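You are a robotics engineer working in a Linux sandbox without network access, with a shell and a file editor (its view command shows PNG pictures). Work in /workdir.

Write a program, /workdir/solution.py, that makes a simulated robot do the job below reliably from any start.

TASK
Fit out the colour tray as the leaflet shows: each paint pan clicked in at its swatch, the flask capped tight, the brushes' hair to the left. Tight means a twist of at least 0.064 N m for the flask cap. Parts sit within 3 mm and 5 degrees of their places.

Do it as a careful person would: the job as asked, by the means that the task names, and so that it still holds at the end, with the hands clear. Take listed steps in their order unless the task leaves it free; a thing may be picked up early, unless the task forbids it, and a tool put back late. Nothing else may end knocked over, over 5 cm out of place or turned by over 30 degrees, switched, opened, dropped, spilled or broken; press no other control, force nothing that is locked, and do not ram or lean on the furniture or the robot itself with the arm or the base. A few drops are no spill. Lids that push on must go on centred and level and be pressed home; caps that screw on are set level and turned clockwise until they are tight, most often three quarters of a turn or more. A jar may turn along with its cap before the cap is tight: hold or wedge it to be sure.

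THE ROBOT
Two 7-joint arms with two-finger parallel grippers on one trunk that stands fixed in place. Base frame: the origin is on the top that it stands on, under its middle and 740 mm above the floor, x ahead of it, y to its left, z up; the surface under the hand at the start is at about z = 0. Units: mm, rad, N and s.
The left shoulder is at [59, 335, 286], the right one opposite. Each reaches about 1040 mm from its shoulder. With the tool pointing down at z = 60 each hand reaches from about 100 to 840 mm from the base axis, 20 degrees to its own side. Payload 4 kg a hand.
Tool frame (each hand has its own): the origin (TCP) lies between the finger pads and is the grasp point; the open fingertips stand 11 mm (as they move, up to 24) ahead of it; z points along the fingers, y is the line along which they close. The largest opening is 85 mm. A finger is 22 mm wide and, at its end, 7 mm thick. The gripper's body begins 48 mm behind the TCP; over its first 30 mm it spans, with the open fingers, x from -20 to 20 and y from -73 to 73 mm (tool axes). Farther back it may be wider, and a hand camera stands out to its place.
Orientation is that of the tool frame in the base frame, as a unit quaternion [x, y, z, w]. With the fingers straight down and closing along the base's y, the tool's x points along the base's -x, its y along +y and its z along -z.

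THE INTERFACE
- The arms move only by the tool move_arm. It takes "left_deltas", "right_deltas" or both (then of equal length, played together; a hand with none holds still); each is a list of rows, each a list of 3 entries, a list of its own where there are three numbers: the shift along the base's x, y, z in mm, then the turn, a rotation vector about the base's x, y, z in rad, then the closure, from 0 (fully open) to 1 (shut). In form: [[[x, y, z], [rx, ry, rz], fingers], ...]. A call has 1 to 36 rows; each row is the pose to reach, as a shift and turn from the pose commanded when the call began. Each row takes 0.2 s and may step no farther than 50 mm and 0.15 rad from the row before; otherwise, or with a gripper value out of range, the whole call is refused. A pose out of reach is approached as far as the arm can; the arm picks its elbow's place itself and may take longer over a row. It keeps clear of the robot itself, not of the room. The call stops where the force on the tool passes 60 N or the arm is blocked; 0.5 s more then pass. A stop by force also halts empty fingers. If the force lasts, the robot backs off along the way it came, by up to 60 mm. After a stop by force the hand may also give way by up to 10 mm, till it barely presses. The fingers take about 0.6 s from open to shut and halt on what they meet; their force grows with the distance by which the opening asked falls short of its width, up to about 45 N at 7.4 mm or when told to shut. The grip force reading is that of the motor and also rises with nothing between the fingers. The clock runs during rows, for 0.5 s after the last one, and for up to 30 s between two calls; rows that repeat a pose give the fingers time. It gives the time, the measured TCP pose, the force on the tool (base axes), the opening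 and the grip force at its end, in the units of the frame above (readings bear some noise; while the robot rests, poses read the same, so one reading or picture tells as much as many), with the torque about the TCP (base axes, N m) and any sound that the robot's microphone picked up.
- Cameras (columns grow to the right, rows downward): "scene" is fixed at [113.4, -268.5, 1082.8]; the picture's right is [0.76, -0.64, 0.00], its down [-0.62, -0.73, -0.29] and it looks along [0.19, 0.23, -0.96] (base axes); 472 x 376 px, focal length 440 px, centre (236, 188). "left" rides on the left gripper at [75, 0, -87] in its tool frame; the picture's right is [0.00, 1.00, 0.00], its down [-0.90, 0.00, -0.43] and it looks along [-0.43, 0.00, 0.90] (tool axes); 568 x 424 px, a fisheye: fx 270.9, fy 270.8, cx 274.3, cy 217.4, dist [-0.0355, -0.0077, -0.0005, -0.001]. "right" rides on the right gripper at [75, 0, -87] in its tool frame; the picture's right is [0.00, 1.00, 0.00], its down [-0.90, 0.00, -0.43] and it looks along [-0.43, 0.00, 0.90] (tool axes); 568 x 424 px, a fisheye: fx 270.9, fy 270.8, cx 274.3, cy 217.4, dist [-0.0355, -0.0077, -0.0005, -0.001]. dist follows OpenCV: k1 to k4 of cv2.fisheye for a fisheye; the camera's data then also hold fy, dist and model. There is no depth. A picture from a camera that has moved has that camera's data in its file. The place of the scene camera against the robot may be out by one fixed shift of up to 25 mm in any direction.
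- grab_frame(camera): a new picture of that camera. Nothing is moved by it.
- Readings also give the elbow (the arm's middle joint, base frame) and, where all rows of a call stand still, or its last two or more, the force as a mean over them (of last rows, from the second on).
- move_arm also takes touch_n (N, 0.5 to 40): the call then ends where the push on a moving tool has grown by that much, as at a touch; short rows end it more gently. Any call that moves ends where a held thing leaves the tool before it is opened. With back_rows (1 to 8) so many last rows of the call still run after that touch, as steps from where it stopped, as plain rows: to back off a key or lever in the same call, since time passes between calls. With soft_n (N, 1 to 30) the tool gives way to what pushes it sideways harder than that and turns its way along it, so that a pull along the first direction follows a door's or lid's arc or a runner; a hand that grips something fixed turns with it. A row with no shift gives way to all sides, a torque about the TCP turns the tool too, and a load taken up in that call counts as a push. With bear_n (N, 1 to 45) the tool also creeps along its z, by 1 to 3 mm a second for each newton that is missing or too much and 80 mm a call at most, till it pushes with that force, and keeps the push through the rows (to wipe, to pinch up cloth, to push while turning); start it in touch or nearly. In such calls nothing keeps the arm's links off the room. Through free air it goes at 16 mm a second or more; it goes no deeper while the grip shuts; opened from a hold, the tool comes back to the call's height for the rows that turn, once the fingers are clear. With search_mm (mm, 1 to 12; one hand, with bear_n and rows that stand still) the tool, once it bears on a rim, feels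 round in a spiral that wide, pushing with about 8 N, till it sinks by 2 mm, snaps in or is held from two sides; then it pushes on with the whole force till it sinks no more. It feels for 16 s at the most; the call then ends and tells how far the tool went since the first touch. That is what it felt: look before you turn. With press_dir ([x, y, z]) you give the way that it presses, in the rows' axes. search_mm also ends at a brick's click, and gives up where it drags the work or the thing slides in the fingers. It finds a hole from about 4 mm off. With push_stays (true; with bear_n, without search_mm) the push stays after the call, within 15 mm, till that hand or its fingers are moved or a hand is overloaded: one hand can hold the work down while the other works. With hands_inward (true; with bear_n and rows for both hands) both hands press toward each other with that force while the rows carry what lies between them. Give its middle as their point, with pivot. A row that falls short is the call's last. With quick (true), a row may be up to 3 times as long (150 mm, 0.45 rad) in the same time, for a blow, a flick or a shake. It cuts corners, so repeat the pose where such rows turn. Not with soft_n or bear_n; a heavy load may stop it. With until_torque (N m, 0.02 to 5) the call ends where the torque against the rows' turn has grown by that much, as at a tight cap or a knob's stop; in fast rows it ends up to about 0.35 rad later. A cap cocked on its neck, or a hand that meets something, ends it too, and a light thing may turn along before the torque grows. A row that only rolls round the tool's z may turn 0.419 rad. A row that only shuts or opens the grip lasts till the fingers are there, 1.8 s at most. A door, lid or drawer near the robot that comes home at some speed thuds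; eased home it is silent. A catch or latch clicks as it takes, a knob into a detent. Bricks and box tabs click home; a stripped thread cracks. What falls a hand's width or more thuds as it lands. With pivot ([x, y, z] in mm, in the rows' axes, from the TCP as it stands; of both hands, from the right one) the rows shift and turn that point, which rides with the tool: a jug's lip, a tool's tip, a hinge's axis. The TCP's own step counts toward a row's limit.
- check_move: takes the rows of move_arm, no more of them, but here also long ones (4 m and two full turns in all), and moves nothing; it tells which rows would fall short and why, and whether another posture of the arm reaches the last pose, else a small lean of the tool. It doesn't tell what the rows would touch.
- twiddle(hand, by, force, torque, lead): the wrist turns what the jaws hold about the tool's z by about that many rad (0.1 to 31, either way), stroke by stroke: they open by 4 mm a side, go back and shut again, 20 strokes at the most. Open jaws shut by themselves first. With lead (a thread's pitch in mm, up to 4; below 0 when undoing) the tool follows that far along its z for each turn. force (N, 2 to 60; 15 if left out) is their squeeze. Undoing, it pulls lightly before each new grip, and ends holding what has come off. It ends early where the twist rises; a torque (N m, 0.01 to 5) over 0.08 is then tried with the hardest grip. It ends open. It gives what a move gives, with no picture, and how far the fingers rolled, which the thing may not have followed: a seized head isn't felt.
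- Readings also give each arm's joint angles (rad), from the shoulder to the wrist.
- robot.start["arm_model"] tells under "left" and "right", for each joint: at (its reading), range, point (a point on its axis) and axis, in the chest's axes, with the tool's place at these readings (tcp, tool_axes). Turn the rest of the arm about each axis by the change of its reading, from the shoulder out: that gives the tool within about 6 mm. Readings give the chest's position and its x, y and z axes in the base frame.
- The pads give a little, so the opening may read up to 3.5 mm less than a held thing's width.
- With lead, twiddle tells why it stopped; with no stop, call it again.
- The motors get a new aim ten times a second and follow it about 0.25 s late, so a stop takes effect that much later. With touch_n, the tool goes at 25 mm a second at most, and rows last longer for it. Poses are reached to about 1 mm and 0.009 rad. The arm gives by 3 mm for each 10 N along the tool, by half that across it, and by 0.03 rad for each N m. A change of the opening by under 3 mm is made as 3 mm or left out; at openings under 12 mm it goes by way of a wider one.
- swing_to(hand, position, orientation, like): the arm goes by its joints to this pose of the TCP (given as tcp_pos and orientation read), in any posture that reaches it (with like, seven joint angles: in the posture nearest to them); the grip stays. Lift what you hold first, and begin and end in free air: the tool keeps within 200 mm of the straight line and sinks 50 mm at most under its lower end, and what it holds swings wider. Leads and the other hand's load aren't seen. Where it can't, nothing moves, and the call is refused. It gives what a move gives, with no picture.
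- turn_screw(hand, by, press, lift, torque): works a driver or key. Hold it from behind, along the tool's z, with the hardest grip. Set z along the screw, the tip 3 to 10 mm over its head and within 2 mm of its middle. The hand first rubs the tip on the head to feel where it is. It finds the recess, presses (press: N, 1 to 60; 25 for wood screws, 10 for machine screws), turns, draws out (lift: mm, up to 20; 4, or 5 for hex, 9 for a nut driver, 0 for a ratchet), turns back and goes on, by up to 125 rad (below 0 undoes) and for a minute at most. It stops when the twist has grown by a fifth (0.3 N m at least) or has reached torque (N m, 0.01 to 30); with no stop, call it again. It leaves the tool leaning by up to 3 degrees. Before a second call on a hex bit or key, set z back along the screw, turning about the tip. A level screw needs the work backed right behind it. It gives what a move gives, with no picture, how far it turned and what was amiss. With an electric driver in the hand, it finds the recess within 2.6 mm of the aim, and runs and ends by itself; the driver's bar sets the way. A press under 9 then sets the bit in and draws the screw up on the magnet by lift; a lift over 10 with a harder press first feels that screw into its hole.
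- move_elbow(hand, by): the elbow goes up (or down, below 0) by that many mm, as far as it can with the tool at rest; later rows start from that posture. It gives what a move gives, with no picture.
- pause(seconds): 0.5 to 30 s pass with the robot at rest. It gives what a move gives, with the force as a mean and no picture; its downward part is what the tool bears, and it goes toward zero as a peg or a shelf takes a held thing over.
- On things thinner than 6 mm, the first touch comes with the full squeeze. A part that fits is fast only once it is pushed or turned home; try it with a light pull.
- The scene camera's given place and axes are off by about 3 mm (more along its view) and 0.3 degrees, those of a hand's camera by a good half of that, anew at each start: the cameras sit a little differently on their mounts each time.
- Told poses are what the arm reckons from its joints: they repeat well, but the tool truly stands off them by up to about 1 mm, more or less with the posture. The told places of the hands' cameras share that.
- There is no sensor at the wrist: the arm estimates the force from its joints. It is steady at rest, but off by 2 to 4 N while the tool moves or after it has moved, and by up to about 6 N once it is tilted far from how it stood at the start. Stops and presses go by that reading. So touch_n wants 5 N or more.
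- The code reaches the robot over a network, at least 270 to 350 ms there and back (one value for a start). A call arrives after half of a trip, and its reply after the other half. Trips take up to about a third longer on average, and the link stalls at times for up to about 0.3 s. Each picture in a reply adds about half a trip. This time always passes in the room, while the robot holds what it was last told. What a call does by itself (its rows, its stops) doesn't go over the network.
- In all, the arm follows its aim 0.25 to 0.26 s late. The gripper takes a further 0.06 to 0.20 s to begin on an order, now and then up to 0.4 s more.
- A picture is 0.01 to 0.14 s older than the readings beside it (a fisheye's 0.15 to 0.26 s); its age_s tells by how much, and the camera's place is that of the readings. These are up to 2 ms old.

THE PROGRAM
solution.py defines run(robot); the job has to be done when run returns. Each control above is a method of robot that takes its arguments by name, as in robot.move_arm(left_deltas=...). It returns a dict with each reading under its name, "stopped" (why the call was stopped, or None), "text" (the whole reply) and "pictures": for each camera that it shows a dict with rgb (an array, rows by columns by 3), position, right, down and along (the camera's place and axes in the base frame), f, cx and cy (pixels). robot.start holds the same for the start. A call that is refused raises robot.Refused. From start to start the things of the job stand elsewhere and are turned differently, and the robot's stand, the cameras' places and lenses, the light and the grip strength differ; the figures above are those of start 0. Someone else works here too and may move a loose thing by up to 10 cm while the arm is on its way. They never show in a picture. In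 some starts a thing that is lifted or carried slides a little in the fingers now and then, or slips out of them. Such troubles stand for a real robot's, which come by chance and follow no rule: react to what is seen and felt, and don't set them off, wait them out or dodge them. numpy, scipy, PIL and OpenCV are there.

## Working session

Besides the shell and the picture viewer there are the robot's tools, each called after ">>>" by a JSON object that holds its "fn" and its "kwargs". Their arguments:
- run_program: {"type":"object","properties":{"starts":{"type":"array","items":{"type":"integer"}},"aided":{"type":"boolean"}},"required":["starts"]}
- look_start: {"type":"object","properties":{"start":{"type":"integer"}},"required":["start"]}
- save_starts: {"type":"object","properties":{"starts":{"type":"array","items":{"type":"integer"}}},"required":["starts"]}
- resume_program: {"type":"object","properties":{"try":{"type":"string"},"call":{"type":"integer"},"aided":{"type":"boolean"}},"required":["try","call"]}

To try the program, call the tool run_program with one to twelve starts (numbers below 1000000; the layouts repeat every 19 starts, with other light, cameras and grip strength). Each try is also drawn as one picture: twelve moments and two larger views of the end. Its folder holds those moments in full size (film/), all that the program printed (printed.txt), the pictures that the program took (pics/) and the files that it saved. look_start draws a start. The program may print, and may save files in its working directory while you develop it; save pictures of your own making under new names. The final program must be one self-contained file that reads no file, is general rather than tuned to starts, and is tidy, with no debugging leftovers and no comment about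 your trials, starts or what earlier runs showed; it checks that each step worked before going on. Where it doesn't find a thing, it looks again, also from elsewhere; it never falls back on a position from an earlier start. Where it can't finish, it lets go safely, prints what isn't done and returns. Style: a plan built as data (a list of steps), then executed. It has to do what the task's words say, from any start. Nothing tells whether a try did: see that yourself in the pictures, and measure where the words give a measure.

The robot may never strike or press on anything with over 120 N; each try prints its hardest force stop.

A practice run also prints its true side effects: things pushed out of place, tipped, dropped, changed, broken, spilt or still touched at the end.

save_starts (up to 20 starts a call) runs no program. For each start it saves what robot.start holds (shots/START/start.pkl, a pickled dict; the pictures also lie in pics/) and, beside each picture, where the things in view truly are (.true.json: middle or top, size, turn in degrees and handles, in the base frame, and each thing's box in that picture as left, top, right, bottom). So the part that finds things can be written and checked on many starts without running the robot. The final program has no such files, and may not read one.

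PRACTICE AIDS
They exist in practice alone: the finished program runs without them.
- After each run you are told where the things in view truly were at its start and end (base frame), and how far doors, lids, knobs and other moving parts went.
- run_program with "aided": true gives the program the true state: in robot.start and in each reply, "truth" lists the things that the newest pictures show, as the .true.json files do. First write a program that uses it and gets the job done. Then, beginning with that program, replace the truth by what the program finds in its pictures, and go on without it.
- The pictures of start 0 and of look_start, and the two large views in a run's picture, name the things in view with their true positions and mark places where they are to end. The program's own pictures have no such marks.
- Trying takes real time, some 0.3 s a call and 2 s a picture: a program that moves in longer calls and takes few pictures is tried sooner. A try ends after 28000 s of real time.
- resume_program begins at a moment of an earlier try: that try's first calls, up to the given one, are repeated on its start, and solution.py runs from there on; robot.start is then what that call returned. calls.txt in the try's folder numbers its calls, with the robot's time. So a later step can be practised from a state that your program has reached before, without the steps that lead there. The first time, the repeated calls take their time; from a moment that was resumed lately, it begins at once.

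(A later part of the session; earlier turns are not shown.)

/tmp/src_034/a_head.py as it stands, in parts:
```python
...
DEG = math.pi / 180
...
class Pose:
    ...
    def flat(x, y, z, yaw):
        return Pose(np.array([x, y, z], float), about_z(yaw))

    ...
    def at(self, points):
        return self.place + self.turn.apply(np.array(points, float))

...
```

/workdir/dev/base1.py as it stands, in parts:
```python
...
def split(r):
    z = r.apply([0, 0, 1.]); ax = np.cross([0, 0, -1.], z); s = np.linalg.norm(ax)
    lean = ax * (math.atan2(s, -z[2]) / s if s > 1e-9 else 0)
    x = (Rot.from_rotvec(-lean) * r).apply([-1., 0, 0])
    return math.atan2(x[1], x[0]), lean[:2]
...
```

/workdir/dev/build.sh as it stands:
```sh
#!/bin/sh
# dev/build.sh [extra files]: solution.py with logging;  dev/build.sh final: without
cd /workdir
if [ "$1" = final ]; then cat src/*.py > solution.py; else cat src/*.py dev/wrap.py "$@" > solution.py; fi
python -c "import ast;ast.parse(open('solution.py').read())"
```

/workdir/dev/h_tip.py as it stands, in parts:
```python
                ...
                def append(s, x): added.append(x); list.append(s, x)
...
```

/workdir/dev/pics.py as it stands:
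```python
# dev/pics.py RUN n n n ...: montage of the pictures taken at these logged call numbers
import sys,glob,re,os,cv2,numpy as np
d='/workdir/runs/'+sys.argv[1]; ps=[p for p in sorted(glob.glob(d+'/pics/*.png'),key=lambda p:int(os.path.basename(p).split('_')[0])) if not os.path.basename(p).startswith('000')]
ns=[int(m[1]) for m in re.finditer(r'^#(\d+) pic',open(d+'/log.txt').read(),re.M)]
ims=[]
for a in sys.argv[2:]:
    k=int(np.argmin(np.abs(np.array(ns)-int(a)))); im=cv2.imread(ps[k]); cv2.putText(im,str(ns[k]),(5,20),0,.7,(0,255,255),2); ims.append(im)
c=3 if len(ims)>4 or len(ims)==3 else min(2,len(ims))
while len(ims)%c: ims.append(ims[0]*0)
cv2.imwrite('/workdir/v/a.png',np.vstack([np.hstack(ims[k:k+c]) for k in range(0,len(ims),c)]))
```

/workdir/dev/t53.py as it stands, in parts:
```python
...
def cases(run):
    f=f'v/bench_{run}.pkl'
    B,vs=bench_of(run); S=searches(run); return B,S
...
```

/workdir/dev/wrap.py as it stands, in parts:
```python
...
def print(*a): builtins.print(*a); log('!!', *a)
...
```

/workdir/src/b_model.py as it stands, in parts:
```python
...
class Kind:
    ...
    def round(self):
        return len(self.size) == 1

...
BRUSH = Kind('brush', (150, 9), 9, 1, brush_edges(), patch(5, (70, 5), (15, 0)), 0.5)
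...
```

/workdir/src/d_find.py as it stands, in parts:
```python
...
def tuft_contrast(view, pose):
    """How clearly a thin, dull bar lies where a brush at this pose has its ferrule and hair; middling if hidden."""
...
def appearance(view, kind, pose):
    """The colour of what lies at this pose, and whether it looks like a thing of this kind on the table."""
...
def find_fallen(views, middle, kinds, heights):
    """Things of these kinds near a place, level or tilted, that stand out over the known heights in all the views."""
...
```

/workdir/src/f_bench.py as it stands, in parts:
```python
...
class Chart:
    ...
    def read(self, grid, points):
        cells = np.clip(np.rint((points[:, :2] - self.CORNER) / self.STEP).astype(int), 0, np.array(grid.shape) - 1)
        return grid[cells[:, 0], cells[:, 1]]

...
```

View /workdir/v/a.png

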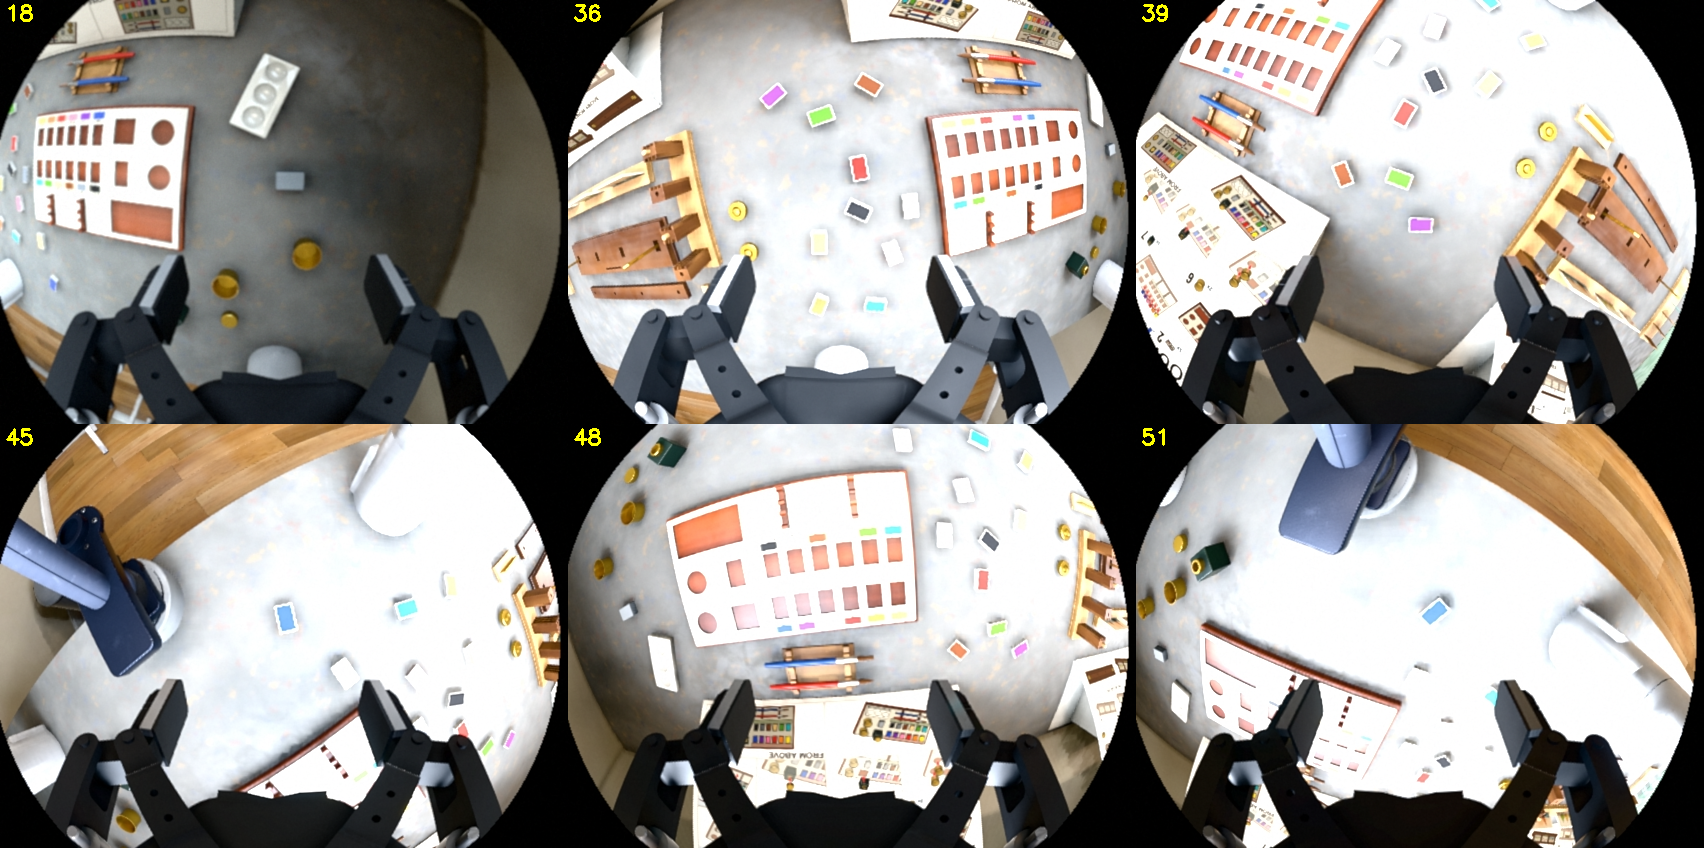

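```bash
cd /workdir && cat > dev/t61.py <<'EOF'
exec(open('dev/lib.py').read())
out=[]
for d in sorted(glob.glob('shots/*'))+sorted(glob.glob('runs/0[23]*')):
    n=int(re.findall(r'\d+',d)[-1])
    for side in ('left','right'):
        p=f'{d}/pics/000_{side}.png'
        if not os.path.exists(p) or any(o[1:3]==(n,side) for o in out): continue
        im=cv2.imread(p).astype(float); a=im[10:240,110:450].reshape(-1,3); dull=np.ptp(a,axis=1)<.3*a.max(1)
        f=im[380:420,230:320].mean()
        out.append((int(np.median(a[dull].mean(1))),n,side,round(float((a.min(1)>250).mean()),2),int(f)))
print(len(out)); out.sort(); print(out[:6]); print(out[-14:]); print(sorted(out,key=lambda o:-o[3])[:8]); print(sorted(out,key=lambda o:-o[4])[:8])
EOF
python dev/t61.py; python - <<'EOF'
import cv2,numpy as np
cv2.imwrite('/workdir/v/a.png',np.hstack([cv2.imread('/workdir/runs/021_start22/pics/000_%s.png'%s)[:376] for s in ('left','right','scene')]))
EOF
```

```text
216
[(69, 1057, 'right', 0.0, 11), (78, 1022, 'right', 0.0, 8), (80, 1025, 'right', 0.02, 7), (82, 1049, 'right', 0.0, 6), (84, 4, 'right', 0.0, 7), (84, 1036, 'right', 0.0, 5)]
[(179, 8, 'left', 0.12, 13), (179, 1004, 'left', 0.11, 16), (181, 1040, 'left', 0.11, 18), (182, 1023, 'left', 0.07, 17), (183, 1056, 'left', 0.11, 16), (184, 18, 'left', 0.08, 15), (184, 1018, 'left', 0.0, 16), (184, 1059, 'left', 0.04, 42), (185, 1030, 'left', 0.12, 12), (187, 1029, 'left', 0.07, 33), (191, 1001, 'left', 0.08, 17), (201, 1033, 'left', 0.08, 15), (204, 11, 'left', 0.1, 18), (245, 22, 'left', 0.36, 21)]
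[(245, 22, 'left', 0.36, 21), (136, 1010, 'right', 0.21, 5), (160, 1005, 'right', 0.17, 12), (152, 1001, 'right', 0.16, 17), (145, 1023, 'right', 0.14, 15), (133, 2030, 'right', 0.13, 8), (135, 1016, 'right', 0.13, 12), (130, 1032, 'right', 0.12, 14)]
[(132, 1007, 'right', 0.1, 47), (184, 1059, 'left', 0.04, 42), (187, 1029, 'left', 0.07, 33), (155, 1047, 'right', 0.08, 31), (126, 2020, 'right', 0.0, 28), (130, 1026, 'left', 0.0, 27), (108, 6, 'right', 0.0, 26), (126, 1046, 'right', 0.0, 26)]
```

View /workdir/v/a.png

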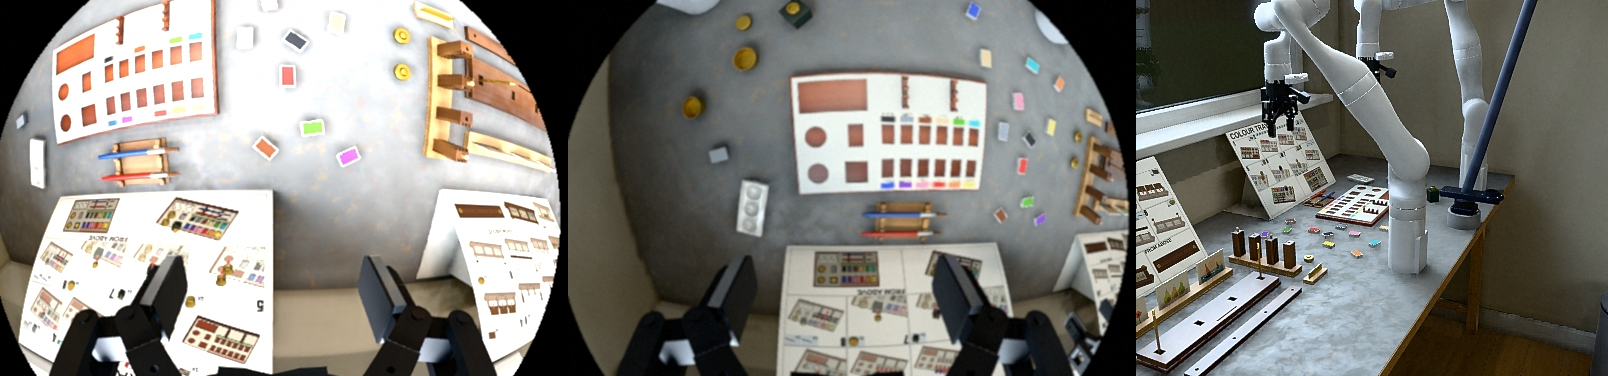

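```bash
cd /workdir && dev/build.sh
```

```text
(no output)
```

>>> {"fn": "run_program", "kwargs": {"starts": [11,1033,1001,1029,1059,1022]}}

```text
start 11: the program ran to its end; ended at 546 s after 278 calls; force stops 0; side effects: none; picture: runs/035_start11/film.png
truly, at the start (base frame, mm): colour tray middle [259.0, -21.0, 17.0], turned 1.0 degrees; square water flask middle [217.0, -248.0, 26.0], turned 13.0 degrees; brass dipper cup middle [351.0, -174.0, 14.0], turned -58.0 degrees; brass dipper cup middle [392.0, -260.0, 14.0], turned 126.0 degrees; putty eraser middle [196.0, -179.0, 8.0], turned 52.0 degrees; china mixing tile middle [546.0, -371.0, 8.0], turned 48.0 degrees; red pocket brush middle [499.0, -80.0, 16.0], turned -83.0 degrees; blue pocket brush middle [462.0, -84.0, 16.0], turned -83.0 degrees; yellow paint pan middle [374.0, 167.0, 6.0], turned -103.0 degrees; orange paint pan middle [104.0, 140.0, 6.0], turned 15.0 degrees; red paint pan middle [466.0, 123.0, 6.0], turned -59.0 degrees; pink paint pan middle [236.0, 191.0, 6.0], turned -137.0 degrees; purple paint pan middle [570.0, 188.0, 6.0], turned -8.0 degrees; blue paint pan middle [229.0, 122.0, 6.0], turned 154.0 degrees; teal paint pan middle [287.0, 206.0, 6.0], turned -117.0 degrees; green paint pan middle [485.0, 207.0, 6.0], turned -102.0 degrees
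truly, at the end (base frame, mm): colour tray middle [258.0, -21.0, 17.0], turned 1.0 degrees; square water flask middle [319.0, 40.0, 40.0], turned -1.0 degrees; brass dipper cup middle [380.0, -18.0, 28.0], turned -57.0 degrees; brass dipper cup middle [379.0, 40.0, 28.0], turned 172.0 degrees; putty eraser middle [321.0, -18.0, 22.0], turned 1.0 degrees; china mixing tile middle [353.0, -80.0, 22.0], turned -179.0 degrees; red pocket brush middle [206.0, -71.0, 29.0], turned 1.0 degrees; blue pocket brush middle [206.0, -100.0, 29.0], turned 1.0 degrees; yellow paint pan middle [125.0, 32.0, 20.0], turned -179.0 degrees; orange paint pan middle [154.0, 32.0, 20.0], turned 1.0 degrees; red paint pan middle [183.0, 33.0, 20.0], turned 1.0 degrees; pink paint pan middle [212.0, 33.0, 20.0], turned -180.0 degrees; purple paint pan middle [241.0, 34.0, 20.0], turned 1.0 degrees; blue paint pan middle [270.0, 34.0, 20.0], turned -179.0 degrees; teal paint pan middle [126.0, -22.0, 20.0], turned -179.0 degrees; green paint pan middle [155.0, -22.0, 20.0], turned -179.0 degrees

start 1033: the program ran to its end; ended at 627 s after 294 calls; force stops 0; side effects: none; picture: runs/035_start1033/film.png
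truly, at the start (base frame, mm): colour tray middle [241.0, -28.0, 17.0], turned 180.0 degrees; square water flask middle [303.0, -232.0, 26.0], turned 5.0 degrees; brass dipper cup middle [389.0, -264.0, 14.0], turned -175.0 degrees; brass dipper cup middle [548.0, -466.0, 14.0], turned 74.0 degrees; putty eraser middle [467.0, -135.0, 8.0], turned 45.0 degrees; china mixing tile middle [320.0, -445.0, 8.0], turned 66.0 degrees; red pocket brush middle [514.0, -11.0, 16.0], turned -84.0 degrees; blue pocket brush middle [477.0, -15.0, 16.0], turned -84.0 degrees; yellow paint pan middle [397.0, 205.0, 6.0], turned -125.0 degrees; orange paint pan middle [152.0, 218.0, 6.0], turned 69.0 degrees; red paint pan middle [497.0, 113.0, 6.0], turned -67.0 degrees; pink paint pan middle [246.0, 127.0, 6.0], turned -55.0 degrees; purple paint pan middle [494.0, 248.0, 6.0], turned -10.0 degrees; blue paint pan middle [136.0, 120.0, 6.0], turned 1.0 degrees; teal paint pan middle [191.0, 120.0, 6.0], turned -110.0 degrees; green paint pan middle [467.0, 192.0, 6.0], turned 38.0 degrees
truly, at the end (base frame, mm): colour tray middle [238.0, -32.0, 17.0], turned 180.0 degrees; square water flask middle [176.0, -92.0, 40.0], turned 88.0 degrees; brass dipper cup middle [117.0, -91.0, 28.0], turned -107.0 degrees; brass dipper cup middle [117.0, -33.0, 28.0], turned 140.0 degrees; putty eraser middle [177.0, -33.0, 22.0], turned 0.0 degrees; china mixing tile middle [144.0, 28.0, 22.0], turned 180.0 degrees; red pocket brush middle [292.0, 19.0, 29.0], turned 180.0 degrees; blue pocket brush middle [293.0, 47.0, 29.0], turned 180.0 degrees; yellow paint pan middle [370.0, -87.0, 20.0], turned 179.0 degrees; orange paint pan middle [341.0, -87.0, 20.0], turned 0.0 degrees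; red paint pan middle [312.0, -87.0, 20.0], turned 180.0 degrees; pink paint pan middle [283.0, -87.0, 20.0], turned 180.0 degrees; purple paint pan middle [254.0, -87.0, 20.0], turned 179.0 degrees; blue paint pan middle [225.0, -87.0, 20.0], turned 0.0 degrees; teal paint pan middle [370.0, -33.0, 20.0], turned 0.0 degrees; green paint pan middle [341.0, -33.0, 20.0], turned 0.0 degrees

start 1001: the program ran to its end; ended at 627 s after 313 calls; force stops 0; side effects: none; picture: runs/035_start1001/film.png
truly, at the start (base frame, mm): colour tray middle [320.0, 11.0, 17.0], turned -85.0 degrees; square water flask middle [94.0, -42.0, 26.0], turned -114.0 degrees; brass dipper cup middle [379.0, -359.0, 14.0], turned 116.0 degrees; brass dipper cup middle [391.0, -291.0, 14.0], turned -49.0 degrees; putty eraser middle [285.0, -356.0, 8.0], turned -78.0 degrees; china mixing tile middle [407.0, -209.0, 8.0], turned 178.0 degrees; red pocket brush middle [505.0, 20.0, 16.0], turned -83.0 degrees; blue pocket brush middle [468.0, 16.0, 16.0], turned -83.0 degrees; yellow paint pan middle [370.0, 282.0, 6.0], turned -79.0 degrees; orange paint pan middle [102.0, 264.0, 6.0], turned -79.0 degrees; red paint pan middle [450.0, 238.0, 6.0], turned -107.0 degrees; pink paint pan middle [258.0, 303.0, 6.0], turned -98.0 degrees; purple paint pan middle [559.0, 285.0, 6.0], turned -34.0 degrees; blue paint pan middle [87.0, 143.0, 6.0], turned 157.0 degrees; teal paint pan middle [316.0, 348.0, 6.0], turned -172.0 degrees; green paint pan middle [462.0, 307.0, 6.0], turned -126.0 degrees
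truly, at the end (base frame, mm): colour tray middle [318.0, 8.0, 17.0], turned -85.0 degrees; square water flask middle [384.0, -48.0, 40.0], turned -87.0 degrees; brass dipper cup middle [331.0, -113.0, 28.0], turned 143.0 degrees; brass dipper cup middle [388.0, -108.0, 28.0], turned 1.0 degrees; putty eraser middle [326.0, -53.0, 22.0], turned -85.0 degrees; china mixing tile middle [267.0, -91.0, 22.0], turned -85.0 degrees; red pocket brush middle [264.0, 57.0, 29.0], turned -85.0 degrees; blue pocket brush middle [235.0, 55.0, 29.0], turned -85.0 degrees; yellow paint pan middle [362.0, 144.0, 20.0], turned -86.0 degrees; orange paint pan middle [364.0, 116.0, 20.0], turned -85.0 degrees; red paint pan middle [367.0, 87.0, 20.0], turned -86.0 degrees; pink paint pan middle [369.0, 58.0, 20.0], turned 95.0 degrees; purple paint pan middle [372.0, 29.0, 20.0], turned -86.0 degrees; blue paint pan middle [374.0, 0.0, 20.0], turned 95.0 degrees; teal paint pan middle [308.0, 140.0, 20.0], turned 95.0 degrees; green paint pan middle [311.0, 111.0, 20.0], turned -85.0 degrees

start 1029: the program ran to its end; ended at 682 s after 361 calls; force stops 0; side effects: none; picture: runs/035_start1029/film.png
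truly, at the start (base frame, mm): colour tray middle [345.0, -6.0, 17.0], turned -88.0 degrees; square water flask middle [153.0, -156.0, 26.0], turned -47.0 degrees; brass dipper cup middle [221.0, -234.0, 14.0], turned 10.0 degrees; brass dipper cup middle [286.0, -332.0, 14.0], turned -87.0 degrees; putty eraser middle [373.0, -293.0, 8.0], turned 9.0 degrees; china mixing tile middle [473.0, -245.0, 8.0], turned 165.0 degrees; red pocket brush middle [519.0, 20.0, 16.0], turned -90.0 degrees; blue pocket brush middle [482.0, 20.0, 16.0], turned -90.0 degrees; yellow paint pan middle [295.0, 318.0, 6.0], turned -99.0 degrees; orange paint pan middle [198.0, 339.0, 6.0], turned 58.0 degrees; red paint pan middle [383.0, 250.0, 6.0], turned -89.0 degrees; pink paint pan middle [263.0, 223.0, 6.0], turned -78.0 degrees; purple paint pan middle [495.0, 340.0, 6.0], turned 29.0 degrees; blue paint pan middle [111.0, 128.0, 6.0], turned -113.0 degrees; teal paint pan middle [183.0, 257.0, 6.0], turned 162.0 degrees; green paint pan middle [456.0, 285.0, 6.0], turned -171.0 degrees
truly, at the end (base frame, mm): colour tray middle [343.0, -8.0, 17.0], turned -88.0 degrees; square water flask middle [405.0, -67.0, 40.0], turned 0.0 degrees; brass dipper cup middle [350.0, -130.0, 28.0], turned 51.0 degrees; brass dipper cup middle [408.0, -127.0, 28.0], turned -19.0 degrees; putty eraser middle [348.0, -70.0, 22.0], turned 92.0 degrees; china mixing tile middle [287.0, -104.0, 22.0], turned -88.0 degrees; red pocket brush middle [291.0, 43.0, 29.0], turned -88.0 degrees; blue pocket brush middle [262.0, 42.0, 29.0], turned -88.0 degrees; yellow paint pan middle [393.0, 126.0, 20.0], turned -88.0 degrees; orange paint pan middle [394.0, 97.0, 20.0], turned 93.0 degrees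; red paint pan middle [395.0, 68.0, 20.0], turned -88.0 degrees; pink paint pan middle [396.0, 39.0, 20.0], turned -88.0 degrees; purple paint pan middle [397.0, 10.0, 20.0], turned -87.0 degrees; blue paint pan middle [398.0, -19.0, 20.0], turned -89.0 degrees; teal paint pan middle [339.0, 124.0, 20.0], turned 92.0 degrees; green paint pan middle [340.0, 95.0, 20.0], turned 92.0 degrees
eraser: it could not be seated
front cup: it slipped out of the fingers

start 1059: the program ran to its end; ended at 524 s after 283 calls; force stops 0; side effects: none; picture: runs/035_start1059/film.png
truly, at the start (base frame, mm): colour tray middle [347.0, -72.0, 17.0], turned -90.0 degrees; square water flask middle [179.0, -199.0, 26.0], turned 122.0 degrees; brass dipper cup middle [344.0, -349.0, 14.0], turned 45.0 degrees; brass dipper cup middle [424.0, -287.0, 14.0], turned -111.0 degrees; putty eraser middle [491.0, -223.0, 8.0], turned -85.0 degrees; china mixing tile middle [441.0, -450.0, 8.0], turned -91.0 degrees; red pocket brush middle [515.0, -85.0, 16.0], turned -91.0 degrees; blue pocket brush middle [478.0, -84.0, 16.0], turned -91.0 degrees; yellow paint pan middle [402.0, 170.0, 6.0], turned -90.0 degrees; orange paint pan middle [151.0, 225.0, 6.0], turned -2.0 degrees; red paint pan middle [510.0, 86.0, 6.0], turned -116.0 degrees; pink paint pan middle [342.0, 166.0, 6.0], turned -89.0 degrees; purple paint pan middle [546.0, 305.0, 6.0], turned 84.0 degrees; blue paint pan middle [160.0, 54.0, 6.0], turned -92.0 degrees; teal paint pan middle [281.0, 164.0, 6.0], turned 71.0 degrees; green paint pan middle [460.0, 178.0, 6.0], turned 163.0 degrees
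truly, at the end (base frame, mm): colour tray middle [344.0, -72.0, 17.0], turned -90.0 degrees; square water flask middle [404.0, -133.0, 40.0], turned 88.0 degrees; brass dipper cup middle [346.0, -193.0, 28.0], turned 75.0 degrees; brass dipper cup middle [404.0, -193.0, 28.0], turned -66.0 degrees; putty eraser middle [347.0, -133.0, 22.0], turned 90.0 degrees; china mixing tile middle [285.0, -165.0, 22.0], turned 90.0 degrees; red pocket brush middle [294.0, -18.0, 29.0], turned -90.0 degrees; blue pocket brush middle [265.0, -19.0, 29.0], turned -90.0 degrees; yellow paint pan middle [398.0, 61.0, 20.0], turned -90.0 degrees; orange paint pan middle [399.0, 32.0, 20.0], turned 90.0 degrees; red paint pan middle [399.0, 3.0, 20.0], turned -89.0 degrees; pink paint pan middle [399.0, -26.0, 20.0], turned -90.0 degrees; purple paint pan middle [399.0, -55.0, 20.0], turned 91.0 degrees; blue paint pan middle [399.0, -84.0, 20.0], turned -90.0 degrees; teal paint pan middle [344.0, 60.0, 20.0], turned 90.0 degrees; green paint pan middle [345.0, 31.0, 20.0], turned 90.0 degrees

start 1022: the program ran to its end; ended at 1465 s after 836 calls; force stops 0; side effects: none; picture: runs/035_start1022/film.png
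truly, at the start (base frame, mm): colour tray middle [308.0, -96.0, 17.0], turned -93.0 degrees; square water flask middle [307.0, -377.0, 26.0], turned -103.0 degrees; brass dipper cup middle [143.0, -24.0, 14.0], turned -160.0 degrees; brass dipper cup middle [124.0, -267.0, 14.0], turned -179.0 degrees; putty eraser middle [396.0, -360.0, 8.0], turned 109.0 degrees; china mixing tile middle [297.0, -479.0, 8.0], turned 147.0 degrees; red pocket brush middle [506.0, 5.0, 16.0], turned -103.0 degrees; blue pocket brush middle [470.0, 13.0, 16.0], turned -103.0 degrees; yellow paint pan middle [249.0, 206.0, 6.0], turned -58.0 degrees; orange paint pan middle [86.0, 178.0, 6.0], turned -71.0 degrees; red paint pan middle [460.0, 131.0, 6.0], turned -81.0 degrees; pink paint pan middle [377.0, 174.0, 6.0], turned -61.0 degrees; purple paint pan middle [448.0, 316.0, 6.0], turned -81.0 degrees; blue paint pan middle [159.0, 55.0, 6.0], turned 12.0 degrees; teal paint pan middle [232.0, 117.0, 6.0], turned 107.0 degrees; green paint pan middle [466.0, 222.0, 6.0], turned 12.0 degrees
truly, at the end (base frame, mm): colour tray middle [300.0, -96.0, 17.0], turned -94.0 degrees; square water flask middle [334.0, -160.0, 40.0], turned -94.0 degrees; brass dipper cup middle [352.0, -222.0, 28.0], turned -74.0 degrees; brass dipper cup middle [294.0, -218.0, 28.0], turned -137.0 degrees; putty eraser middle [298.0, -158.0, 22.0], turned 86.0 degrees; china mixing tile middle [235.0, -186.0, 22.0], turned -94.0 degrees; red pocket brush middle [254.0, -38.0, 29.0], turned -94.0 degrees; blue pocket brush middle [225.0, -38.0, 29.0], turned -94.0 degrees; yellow paint pan middle [364.0, 32.0, 20.0], turned -93.0 degrees; orange paint pan middle [362.0, 3.0, 20.0], turned -94.0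 degrees; red paint pan middle [360.0, -26.0, 20.0], turned -94.0 degrees; pink paint pan middle [358.0, -55.0, 20.0], turned -94.0 degrees; purple paint pan middle [356.0, -84.0, 20.0], turned -94.0 degrees; blue paint pan middle [354.0, -113.0, 20.0], turned 86.0 degrees; teal paint pan middle [310.0, 36.0, 20.0], turned 86.0 degrees; green paint pan middle [308.0, 7.0, 20.0], turned -94.0 degrees
buff pan: it slipped out of the fingers
grey pan: it slipped out of the fingers
black pan: it slipped out of the fingers
black pan: it slipped out of the fingers
black pan: it is not where it was seen
eraser: it could not be seated
red brush: from near, this is another one
red brush: the fingers did not close on it
red brush: the fingers did not close on it
red brush: from near, this is another one
```

```bash
cd /workdir && python dev/sum.py 035 | cut -c1-1500; timeout 300 python dev/endview.py 035
```

```text
035_start1001 ['[]'] survey 51s | yellow 27s l S 4.8 | orange 34s l>-36 l 1.5 | red 16s l 1.1 | pink 27s r S 4.1 | purple 21s l 0.1 | blue 25s r S 4.7 | teal 30s l S 4.1 | green 17s l 1.1 | buff 18s l 1.2 | umber 17s l 1.0 | grey 43s l>-36 l S 4.2 | black 21s l S 3.7 | eraser 57s r>-8 r S -0.1 | mixing tile 31s r S -0.3 | back cup 16s r -0.2 | front cup 17s r -0.2 | flask 41s r>-8 r -0.1 | flask cap 71s l T0.180 3.3 | red brush 16s l -0.9 | blue brush 21s l -1.0 | cpu 36
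035_start1022 ['[]'] survey 57s | yellow 35s r S 4.3 | orange 34s r>-16 r S 4.1 | red 21s r S 4.6 | pink 22s r S 4.9 | purple 29s l S 4.2 | blue 21s l S 4.2 | teal 20s l 1.0 | green 21s l S 4.4 | buff 138s l STOP#151 the held thing left the tool  q [ 44  28 !#151 it slipped out of the fingers! look F l>36 l>36 look F r S 4.1 | umber 22s l 1.1 | grey 142s l STOP#260 the held thing left the tool  q [ 78  21 !#260 it slipped out of the fingers! look F l>-32 l>-32 look F l S 4.8 | black 314s l STOP#346 the held thing left the tool  q [ 37  30 !#346 it slipped out of the fingers! look F l>-32 l>-32 STOP#392 the held thing left the tool  q [ 83  34 !#392 it slipped out of the fingers! look F l>36 !#415 it is not where it was seen! look F l>-38 look F l>36 l>-38 look F l 1.1 | eraser 68s r slid#551[ 2.2  0.4 31. ] FAIL#553:8.2 !#553 it could not be seated! r S 1.4 | mixing tile 27s r S 0.0 | back cup 19s r -0.0 | front cup 47s r>-30 r S -0.9 | flask 17s r -0.1 | flask cap 82s r>-23 r T0.140 3.2 | red brush 292s r !#649 from near, this is another one! look F r>0 look F r>0 look F- r !#731 the fingers did not close on it! look F- r !#757 the fingers did not close on it! look F l>0 !#777 from near, this is another one! look F r>0 l -0.5 | blue brush 28s r -1.1 | cpu 193
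035_start1029 ['[]'] survey 53s | yellow 28s l 1.1 | orange 34s l>-23 l S 4.6 | red 24s l S 4.2 | pink 25s r S 4.0 | purple 21s l 0.1 | blue 27s r 0.9 | teal 37s r>-16 r S 4.2 | green 24s l S 4.0 | buff 25s r S 4.2 | umber 22s l 1.1 | grey 16s l 1.0 | black 17s l 1.3 | eraser 64s r slid#215[ 2.6 -0.7 30.4] FAIL#217:8.1 !#217 it could not be seated! r S -0.6 | mixing tile 19s r slid#241[ 2.2  0.5 28.2] 0.2 | back cup 30s r>-8 r -0.2 | front cup 63s l STOP#272 the held thing left the tool  q [ 64  46 !#272 it slipped out of the fingers! look F r -0.2 | flask 23s l 0.2 | flask cap 83s l>-16 l T0.310 3.1 | red brush 16s l -0.7 | blue brush 21s l -0.3 | cpu 48
035_start1033 ['[]'] survey 55s | yellow 32s l S 4.7 | orange 42s l>-23 l S 4.8 | red 23s l S 4.9 | pink 28s l S 4.7 | purple 27s l 1.1 | blue 25s r S 3.8 | teal 20s r S 3.5 | green 28s l S 5.0 | buff 24s l S 4.0 | umber 23s l S 4.5 | grey 31s r S 3.8 | black 26s r S 4.2 | eraser 18s r 0.2 | mixing tile 22s r -0.1 | back cup 19s r -0.1 | front cup 24s r -0.7 | flask 19s r 0.0 | flask cap 83s r>-23 r T0.240 3.2 | red brush 22s r -0.8 | blue brush 25s r -0.2 | cpu 35
035_start1059 ['mixing  441,-449 q71/2?', '[]'] survey 52s | yellow 24s l 1.5 | orange 34s l>-23 l 1.3 | red 15s l 1.2 | pink 15s l 1.2 | purple 17s l 1.3 | blue 17s l 1.2 | teal 16s l 1.5 | green 16s l -0.1 | buff 16s l 1.0 | umber 19s l 1.3 | grey 28s r S 4.3 | black 17s r 1.2 | eraser 20s r -0.3 | mixing tile 37s look r S -0.4 | back cup 15s r -0.2 | front cup 22s r S -3.5 | flask 22s l -0.1 | flask cap 75s l T0.500 2.9 | red brush 16s l -0.4 | blue brush 22s l -0.6 | cpu 33
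035_start11 ['[]'] survey 53s | yellow 29s l S 3.9 | orange 24s r S 4.4 | red 21s r S 3.9 | pink 16s r 1.5 | purple 24s l S 4.3 | blue 16s l 1.3 | teal 20s l S 4.0 | green 20s l 1.3 | buff 17s l 1.1 | umber 21s l S 4.0 | grey 22s r -0.3 | black 19s r 1.5 | eraser 27s l 0.0 | mixing tile 29s r -0.2 | back cup 17s r 0.2 | front cup 18s r 0.0 | flask 24s l 0.3 | flask cap 76s r T0.310 3.3 | red brush 19s r -0.7 | blue brush 25s r -0.6 | cpu 39
```

View /workdir/v/a.png

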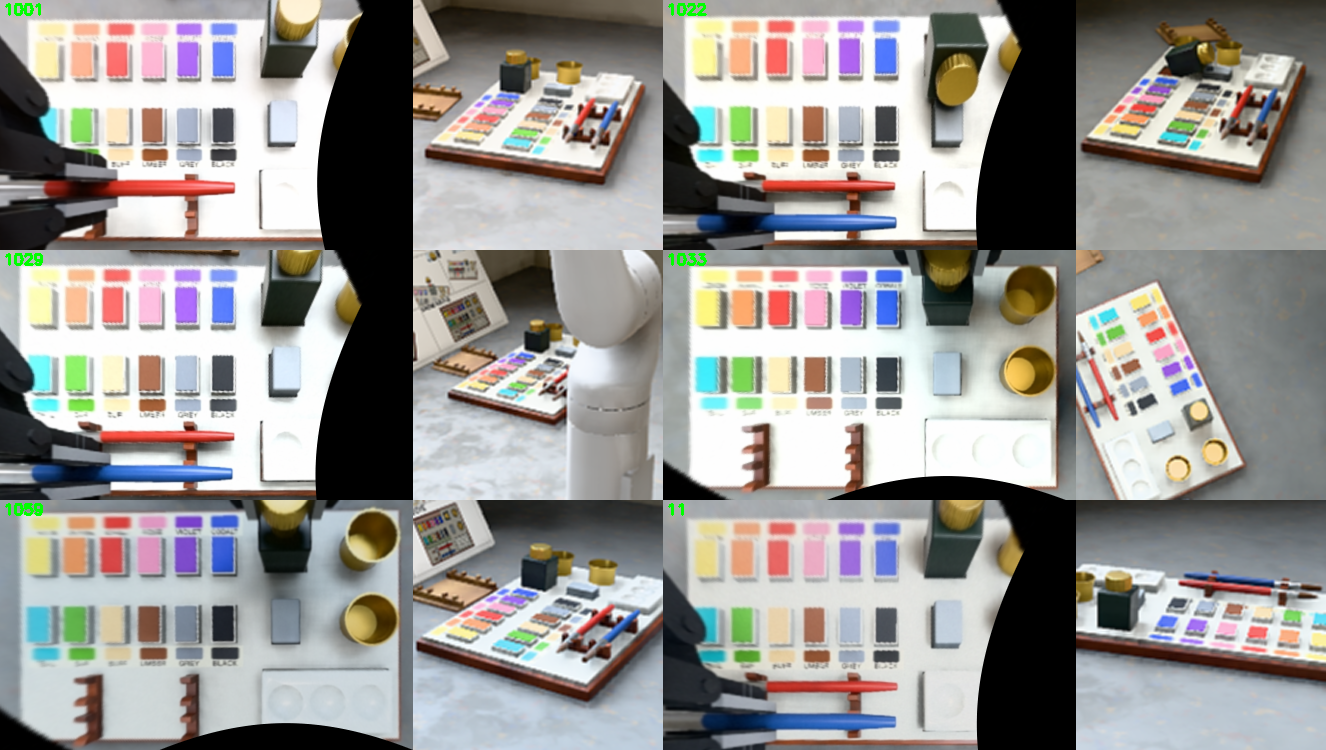

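```bash
cd /workdir && awk '/== red brush/,/== blue/' runs/035_start1022/log.txt | grep -v "check\|vias\| pic \|w 8[45]\." | sed 's/\[.head pan[^]]*\]\]*//; s/ q \[.*//' | cut -c1-170 | head -75; python dev/pics.py 035_start1022 649 653 676
```

```text
== red brush cpu 142
   take [504.1   5.1  11.5] -103.9 (150, 9) q1.10 20 right w 9 lean 0 direct
#649 1147.2 r 11  [504.2   4.9  62.5] [75.8  0.1] w 21.6 F [ 0.  -0.2  0.7] Mz 0.06  
   sight ('[505.7   5.3  11.5] -102.9', 'share 0.87', array([55.,  7.,  0.]))
!! red brush: from near, this is another one
#651 1148.8 r 1  [503.7   5.4 109.7] [75.8 -0.1] w 21.6 F [-0.2  2.3  0.9] Mz 0.04  
   tray True share 0.89 seen 0.67 dz 1.0
   things red bru 505,5 q108/7; blue br 467,13 q109/32 MISSING []
   fallen 5 views at [504.1   5.1  11.5] ('[507.8   3.   13. ] -104.4', (150, 9), 9, '0.78', 'tilt 0')
   take [507.8   3.   13. ] -104.4 (156, 15) q1.00R 4 right w 15 lean 0 staged
#670 1175.0 r 14  [497.  -39.1  64.3] [-104.5    0.2] w 28.1 F [-2.3 -1.1 -1.2] Mz 0.08  
#671 1176.9 r 2 {'touch_n': 12} [497.5 -39.5  37.3] [-104.5    0.2] w 28.1 F [-2.2 -1.3  0.6] Mz 0.16  
#672 1178.3 r 1  [497.4 -39.6  37.3] [-104.5    0.2] w 19.2 F [-2.  -1.4  0.9] Mz 0.16  
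#674 1187.5 r 24  [ 341.1 -401.7   44. ] [-149.7   -0.2] w 18.8 F [ 0.1 -0.7 -0.1] Mz 0.12  
#675 1189.1 r 1 {'touch_n': 6} [ 342.  -401.5   37.2] [-149.7   -0.3] w 18.8 F [-0.3  0.2  0.1] Mz 0.12 stopped in row 1 (right hand): touch 
#676 1190.4 r 1 {'touch_n': 12} [ 342.6 -401.7   36.8] [-149.7   -0.2] w 18.8 F [-0.5  0.3  1.8] Mz 0.06 stopped in row 1 (right hand): touch 
#677 1191.9 r 2  [ 341.5 -401.    71.5] [-149.7   -0.2] w 29.5 F [-0.1 -0.8 -0.9] Mz 0.02  
   tray True share 0.99 seen 0.32 dz -0.3
   things red bru 382,-380 q110/5; blue br 363,-348 q110/5 MISSING []
   fallen 5 views at [ 380. -380.    0.] ('[ 381.6 -379.3   13. ] -147.6', (150, 9), 9, '0.72', 'tilt 0')
   take [ 381.6 -379.3   13. ] -147.6 (156, 15) q0.95R 4 right w 15 lean 0 staged
#698 1218.7 r 9  [ 380.8 -380.3   64. ] [-147.6    0.1] w 27.6 F [-0.3  0.3 -0.5] Mz 0.2  
#699 1220.7 r 2 {'touch_n': 12} [ 381.8 -378.9   37.4] [-147.6    0.1] w 27.6 F [-1.4  0.5  1.4] Mz 0.21  
#700 1222.1 r 1  [ 381.9 -378.8   37.7] [-147.6    0.1] w 8.8 F [-1.3  0.6  1.7] Mz 0.22  
#702 1228.9 r 25  [326.6  88.4 105.1] [-76.4  -0.1] w 8.8 F [-0.2 -1.8 -0.9] Mz 0.05  
#703 1231.6 r 9  [219.7 180.8  44.9] [-59.8  -0.2] w 8.8 F [-2.1  0.2 -1.3] Mz 0.02  
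#704 1233.6 r 1 {'touch_n': 6} [219.4 180.9  25.7] [-59.8  -0.3] w 8.8 F [-1.2  0.3  0.3] Mz 0.13 stopped in row 1 (right hand): touch 
#705 1235.0 r 2  [219.7 180.4  61.3] [-59.8  -0.2] w 19.6 F [-1.4  1.4  0.9] Mz 0.01  
#707 1240.4 r 20  [ 459.5 -329.7  479.9] [-132.4    0.2] w 19.6 F [ 0.8  0.2 -0.5] Mz 0.01  
   tray True share 1.00 seen 0.28 dz 0.1
   things red bru 221,178 q106/5; blue br 363,-348 q110/5 MISSING []
   fallen 5 views at [220. 180.   0.] None
   take [221.1 178.8  11.5] -59.6 (150, 9) q1.06 5 right w 9 lean 0 direct
#727 1275.4 r 21  [221.5 178.8  61.7] [-59.9  -0.4] w 22.8 F [-1.   1.  -0.4] Mz 0.13  
   sight ('[218.4 183.   11.5] -59.2', 'share 0.54', array([55.,  2.,  0.]))
#729 1277.8 r 2 {'touch_n': 12} [218.1 183.   35.2] [-59.4   0.2] w 22.8 F [-1.7 -0.8 -0.5] Mz 0.07  
#730 1279.1 r 1  [218.1 183.   35.4] [-58.9   0.2] w 0.0 F [-1.9 -1.  -0.4] Mz 0.06  
#731 1280.5 r 1  [218.  182.9  35.3] [-58.9   0.2] w 22.1 F [-1.9 -1.  -0.4] Mz 0.06  
!! red brush: the fingers did not close on it
#732 1281.8 r 2  [218.1 182.1 110.2] [-58.9   0.2] w 22.1 F [-1.2  0.7 -0.1] Mz 0.03  
#734 1286.9 r 19  [ 459.8 -329.8  480.3] [-132.1   -0.1] w 22.1 F [-1.6 -0.1 -1.6] Mz 0.03  
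   tray True share 0.95 seen 0.44 dz 0.6
   things red bru 221,178 q107/5; blue br 363,-348 q110/5 MISSING []
   fallen 5 views at [221.1 178.8  11.5] None
   take [221.1 178.8  11.5] -59.6 (150, 9) q1.08 5 right w 9 lean 0 direct
#753 1320.9 r 21  [221.4 179.9  61.6] [-239.5    0.2] w 22.1 F [ 0.5 -0.4  0.4] Mz 0.02  
   sight ('[225.8 171.4  11.5] -60.2', 'share 0.44', array([55.,  6.,  0.]))
#755 1323.5 r 2 {'touch_n': 12} [225.4 170.9  35.7] [-240.    -0.2] w 22.1 F [0.5 0.  0.4] Mz 0.15  
#756 1324.9 r 1  [225.5 171.   35.9] [-240.    -0.2] w 0.0 F [0.4 0.  0.4] Mz 0.13  
#757 1326.1 r 1  [225.5 171.   35.9] [-240.    -0.2] w 22.1 F [0.4 0.  0.4] Mz 0.13  
!! red brush: the fingers did not close on it
#758 1327.5 r 2  [225.3 171.4 110.4] [-239.9   -0.3] w 22.1 F [-0.9 -0.2  0.4] Mz -0.01  
#760 1332.5 r 19  [ 460.4 -330.5  479.9] [48.2 -0.2] w 22.1 F [-0.2  0.1 -0.5] Mz 0.08  
   tray True share 0.99 seen 0.34 dz 0.1
   things red bru 220,178 q106/5; blue br 363,-348 q110/5 MISSING []
   fallen 5 views at [221.1 178.8  11.5] ('[205.2 204.2   1. ] -57.6', (150, 9), 9, '0.57', 'tilt 0')
   take [221.  178.9  11.5] -59.6 (150, 9) q1.07 5 left w 9 lean 0 staged
#777 1361.1 l 22  [241.9 142.2  61.9] [-239.2    0.2] w 22.1 F [ 2.7  1.  -0.2] Mz 0.05  
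   sight ('[222.4 177.8  11.5] -60.6', 'share 0.60', array([55.,  6.,  0.]))
!! red brush: from near, this is another one
#779 1362.9 l 2  [242.2 142.6 110.7] [-239.2    0.4] w 22.1 F [ 3.4  0.8 -0.9] Mz 0.02  
   tray True share 0.98 seen 0.68 dz 0.4
   things red bru 222,177 q108/7; blue br 363,-348 q110/5 MISSING []
   fallen 5 views at [221.  178.9  11.5] ('[220.4 180.5   1. ] -57.6', (150, 9), 9, '0.73', 'tilt 0')
   take [220.9 180.1   0. ] -59.7 (150, 9) q1.12 5 right w 9 lean 0 staged
#802 1400.7 r 22  [200.1 216.1  49.7] [-239.9    0.3] w 22.1 F [0.3 0.9 1.1] Mz 0.13  
   sight ('[219.9 180.4   0. ] -59.9', 'share 0.93', array([55.,  5.,  0.]))
#804 1403.1 r 2 {'touch_n': 12} [198.4 217.2  24.6] [-239.9    0.3] w 22.1 F [ 0.1 -0.4  2.7] Mz 0.11  
#805 1404.5 r 1  [198.3 217.2  24.9] [-239.3    0.2] w 8.8 F [-0.2 -0.3  2.5] Mz 0.08  
#807 1408.9 r 13  [317.6 179.2  44.9] [-180.5   -0.1] w 8.8 F [1.3 0.2 1.5] Mz 0.11  
#808 1410.9 r 1 {'touch_n': 6} [317.4 179.7  24.8] [-180.5   -0.2] w 8.8 F [2.  1.1 1.6] Mz 0.18 stopped in row 1 (right hand): touch 
#809 1412.5 r 2  [317.8 179.5  60.5] [-180.5   -0.1] w 19.6 F [1.2 1.4 0.2] Mz -0.04  
#811 1418.0 r 20  [ 459.9 -329.9  479.2] [-243.2   -0.2] w 19.6 F [-1.3  1.  -1.2] Mz -0.03  
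   take [360. 180.   0.] 0.0 (150, 9) q1.03 2 left w 9 lean 0 direct
#813 1423.0 l 19  [359.6 179.6  50.2] [-180.2    0.1] w 22.3 F [ 2.7  2.3 -0.3] Mz 0.0  
```

View /workdir/v/a.png

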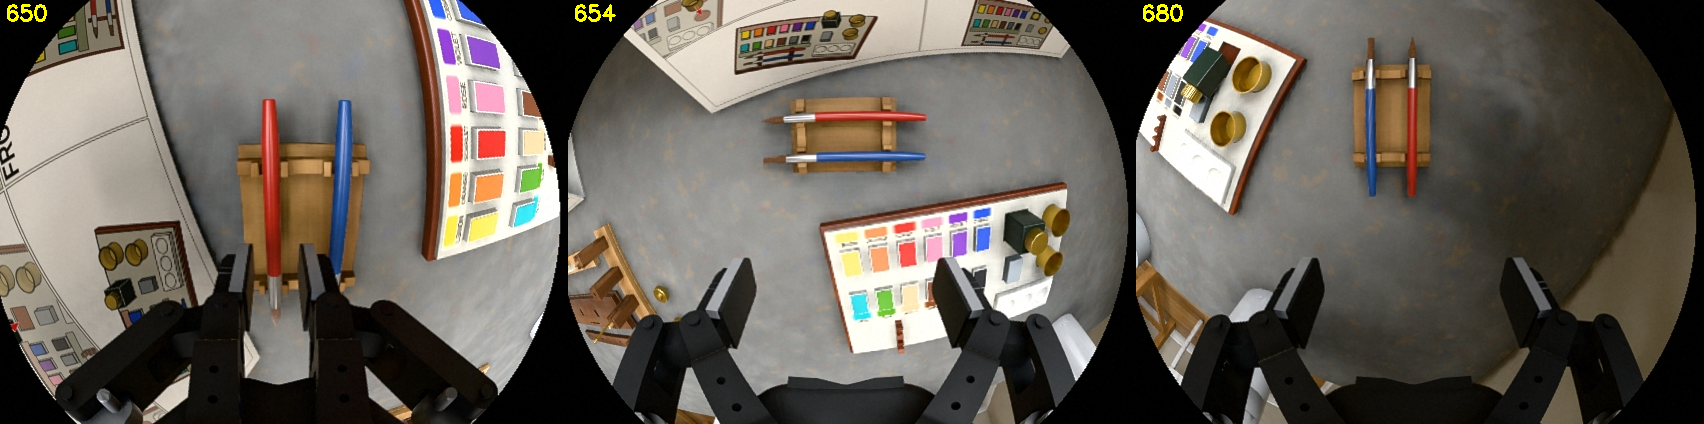

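```bash
cd /workdir && cat dev/t53.py; cat > dev/t62.py <<'EOF'
exec(open('dev/t53.py').read().split('\nif __name__')[0])
B,S=cases('035_start1022')
for name,views,place,done,k in S:
    if name!='red brush' or k<700: continue
    for s in B.plan: s.done=s.name in done
    print(k,place,[ (v.place.astype(int)) for v in views])
    pose=Pose.flat(220.5,180.3,1,-59.8*DEG)
    print([(round(tuft_contrast(v,pose),3),round(tuft_contrast(v,pose*Pose.flat(48,0,0,math.pi)),3),appearance(v,BRUSH,pose)[1]) for v in views])
    print([(o.pose.place,round(o.pose.yaw/DEG),round(o.score,2)) for o in find_fallen(views,place,[BRUSH],lambda p:0*p[:,0])], B.chart.read(B.chart.to_clutter,pose.at([[-50,0,0],[0,0,0],[70,0,0]])))
EOF
timeout 400 python dev/t62.py; python dev/pics.py 035_start1022 712 716 722
```

```text
exec(open('dev/t52.py').read().split("if __name__")[0]); exec(open('dev/t43.py').read().split("if __name__")[0].split('\n',1)[1])
import copy
def cases(run):
    f=f'v/bench_{run}.pkl'
    B,vs=bench_of(run); S=searches(run); return B,S
def replay(B,row,top=5):
    name,views,place,done,n=row
    for s in B.plan: s.done=s.name in done
    step=next(s for s in B.plan if s.name==name); B.follow_tray(views[0])
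    for view in views:
        table = view.colours(B.tray.at(outline(0, np.add(TRAY, 60), spacing=10)[:, :3]))
        view.grey = np.median(table, 0) + 1 if len(table) > 20 else view.grey
    global find_fallen
    ff=find_fallen; got=[]
    def spy(*a): got.extend(ff(*a)); return got
    find_fallen=spy; r=B.likeliest_fallen(step,views,place,0.56); find_fallen=ff
    print(name,n,place,'->',r and r.pose.place.round())
    for o in sorted(got,key=lambda o:-o.score)[:top]: print('    ',o.kind.size,o.kind.height,'T'*bool(o.kind.turned),o.pose.place.round(),'tray',B.tray.inverse().at(o.pose.place)[:2].round(),'yaw %.0f'%(o.pose.yaw/DEG),'share %.2f worth %.2f'%(o.share,o.score),'oc %.2f'%step.off_colour(o))
if __name__=='__main__':
    B,S=cases(sys.argv[1])
    for n in map(int,sys.argv[2:]): replay(B,next(r for r in S if r[4]>=n))
723 [220. 180.   0.] [array([220, 177, 258]), array([277, 234, 258]), array([161, 234, 259]), array([161, 122, 257]), array([275, 121, 259])]
[(np.float32(0.228), np.float32(0.005), np.True_), (np.float32(0.228), np.float32(0.006), np.True_), (np.float32(0.258), np.float32(0.005), np.True_), (np.float32(0.17), np.float32(0.003), np.True_), (np.float32(0.159), np.float32(0.006), np.True_)]
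[(array([327.45,  60.33,  16.  ]), 176, np.float64(0.6)), (array([310.45,  62.03,  16.  ]), 176, np.float64(0.52)), (array([290.54,  66.9 ,  21.31]), -176, np.float64(0.6)), (array([292.24,  70.3 ,  27.31]), -176, np.float64(0.57)), (array([207.16, 204.51,   1.  ]), -61, np.float64(0.56)), (array([168.4 , 266.61,   1.  ]), -58, np.float64(0.25))] [129.98 147.86 193.86]
749 [221.1 178.8  11.5] [array([219, 177, 259]), array([279, 232, 258]), array([163, 233, 258]), array([162, 119, 258]), array([277, 121, 258])]
[(np.float32(0.212), np.float32(0.005), np.True_), (np.float32(0.228), np.float32(0.006), np.True_), (np.float32(0.264), np.float32(0.007), np.True_), (np.float32(0.181), np.float32(0.008), np.True_), (np.float32(0.147), np.float32(0.007), np.True_)]
[(array([328.55,  60.83,  16.  ]), 176, np.float64(0.6)), (array([291.64,  69.1 ,  24.31]), -176, np.float64(0.57)), (array([220.16, 182.91,   4.  ]), -61, np.float64(0.65))] [129.98 147.86 193.86]
775 [221.1 178.8  11.5] [array([219, 176, 259]), array([278, 233, 258]), array([164, 232, 259]), array([163, 118, 257]), array([277, 120, 257])]
[(np.float32(0.227), np.float32(0.002), np.True_), (np.float32(0.228), np.float32(0.008), np.True_), (np.float32(0.277), np.float32(0.005), np.True_), (np.float32(0.153), np.float32(0.001), np.True_), (np.float32(0.174), np.float32(0.007), np.True_)]
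[(array([328.55,  59.13,  13.  ]), 176, np.float64(0.63)), (array([205.2 , 204.21,   1.  ]), -58, np.float64(0.57)), (array([167.8 , 267.11,   1.  ]), -58, np.float64(0.23))] [129.98 147.86 193.86]
797 [221.  178.9  11.5] [array([223, 180, 257]), array([280, 237, 257]), array([168, 236, 259]), array([167, 121, 258]), array([280, 122, 257])]
[(np.float32(0.257), np.float32(0.007), np.True_), (np.float32(0.217), np.float32(0.006), np.True_), (np.float32(0.251), np.float32(0.007), np.True_), (np.float32(0.194), np.float32(0.004), np.True_), (np.float32(0.197), np.float32(0.006), np.True_)]
[(array([328.45,  59.23,  13.  ]), 176, np.float64(0.59)), (array([291.54,  65.8 ,  18.31]), -176, np.float64(0.57)), (array([220.4 , 180.51,   1.  ]), -58, np.float64(0.73)), (array([208.16, 205.11,   1.  ]), -61, np.float64(0.6))] [129.98 147.86 193.86]
```

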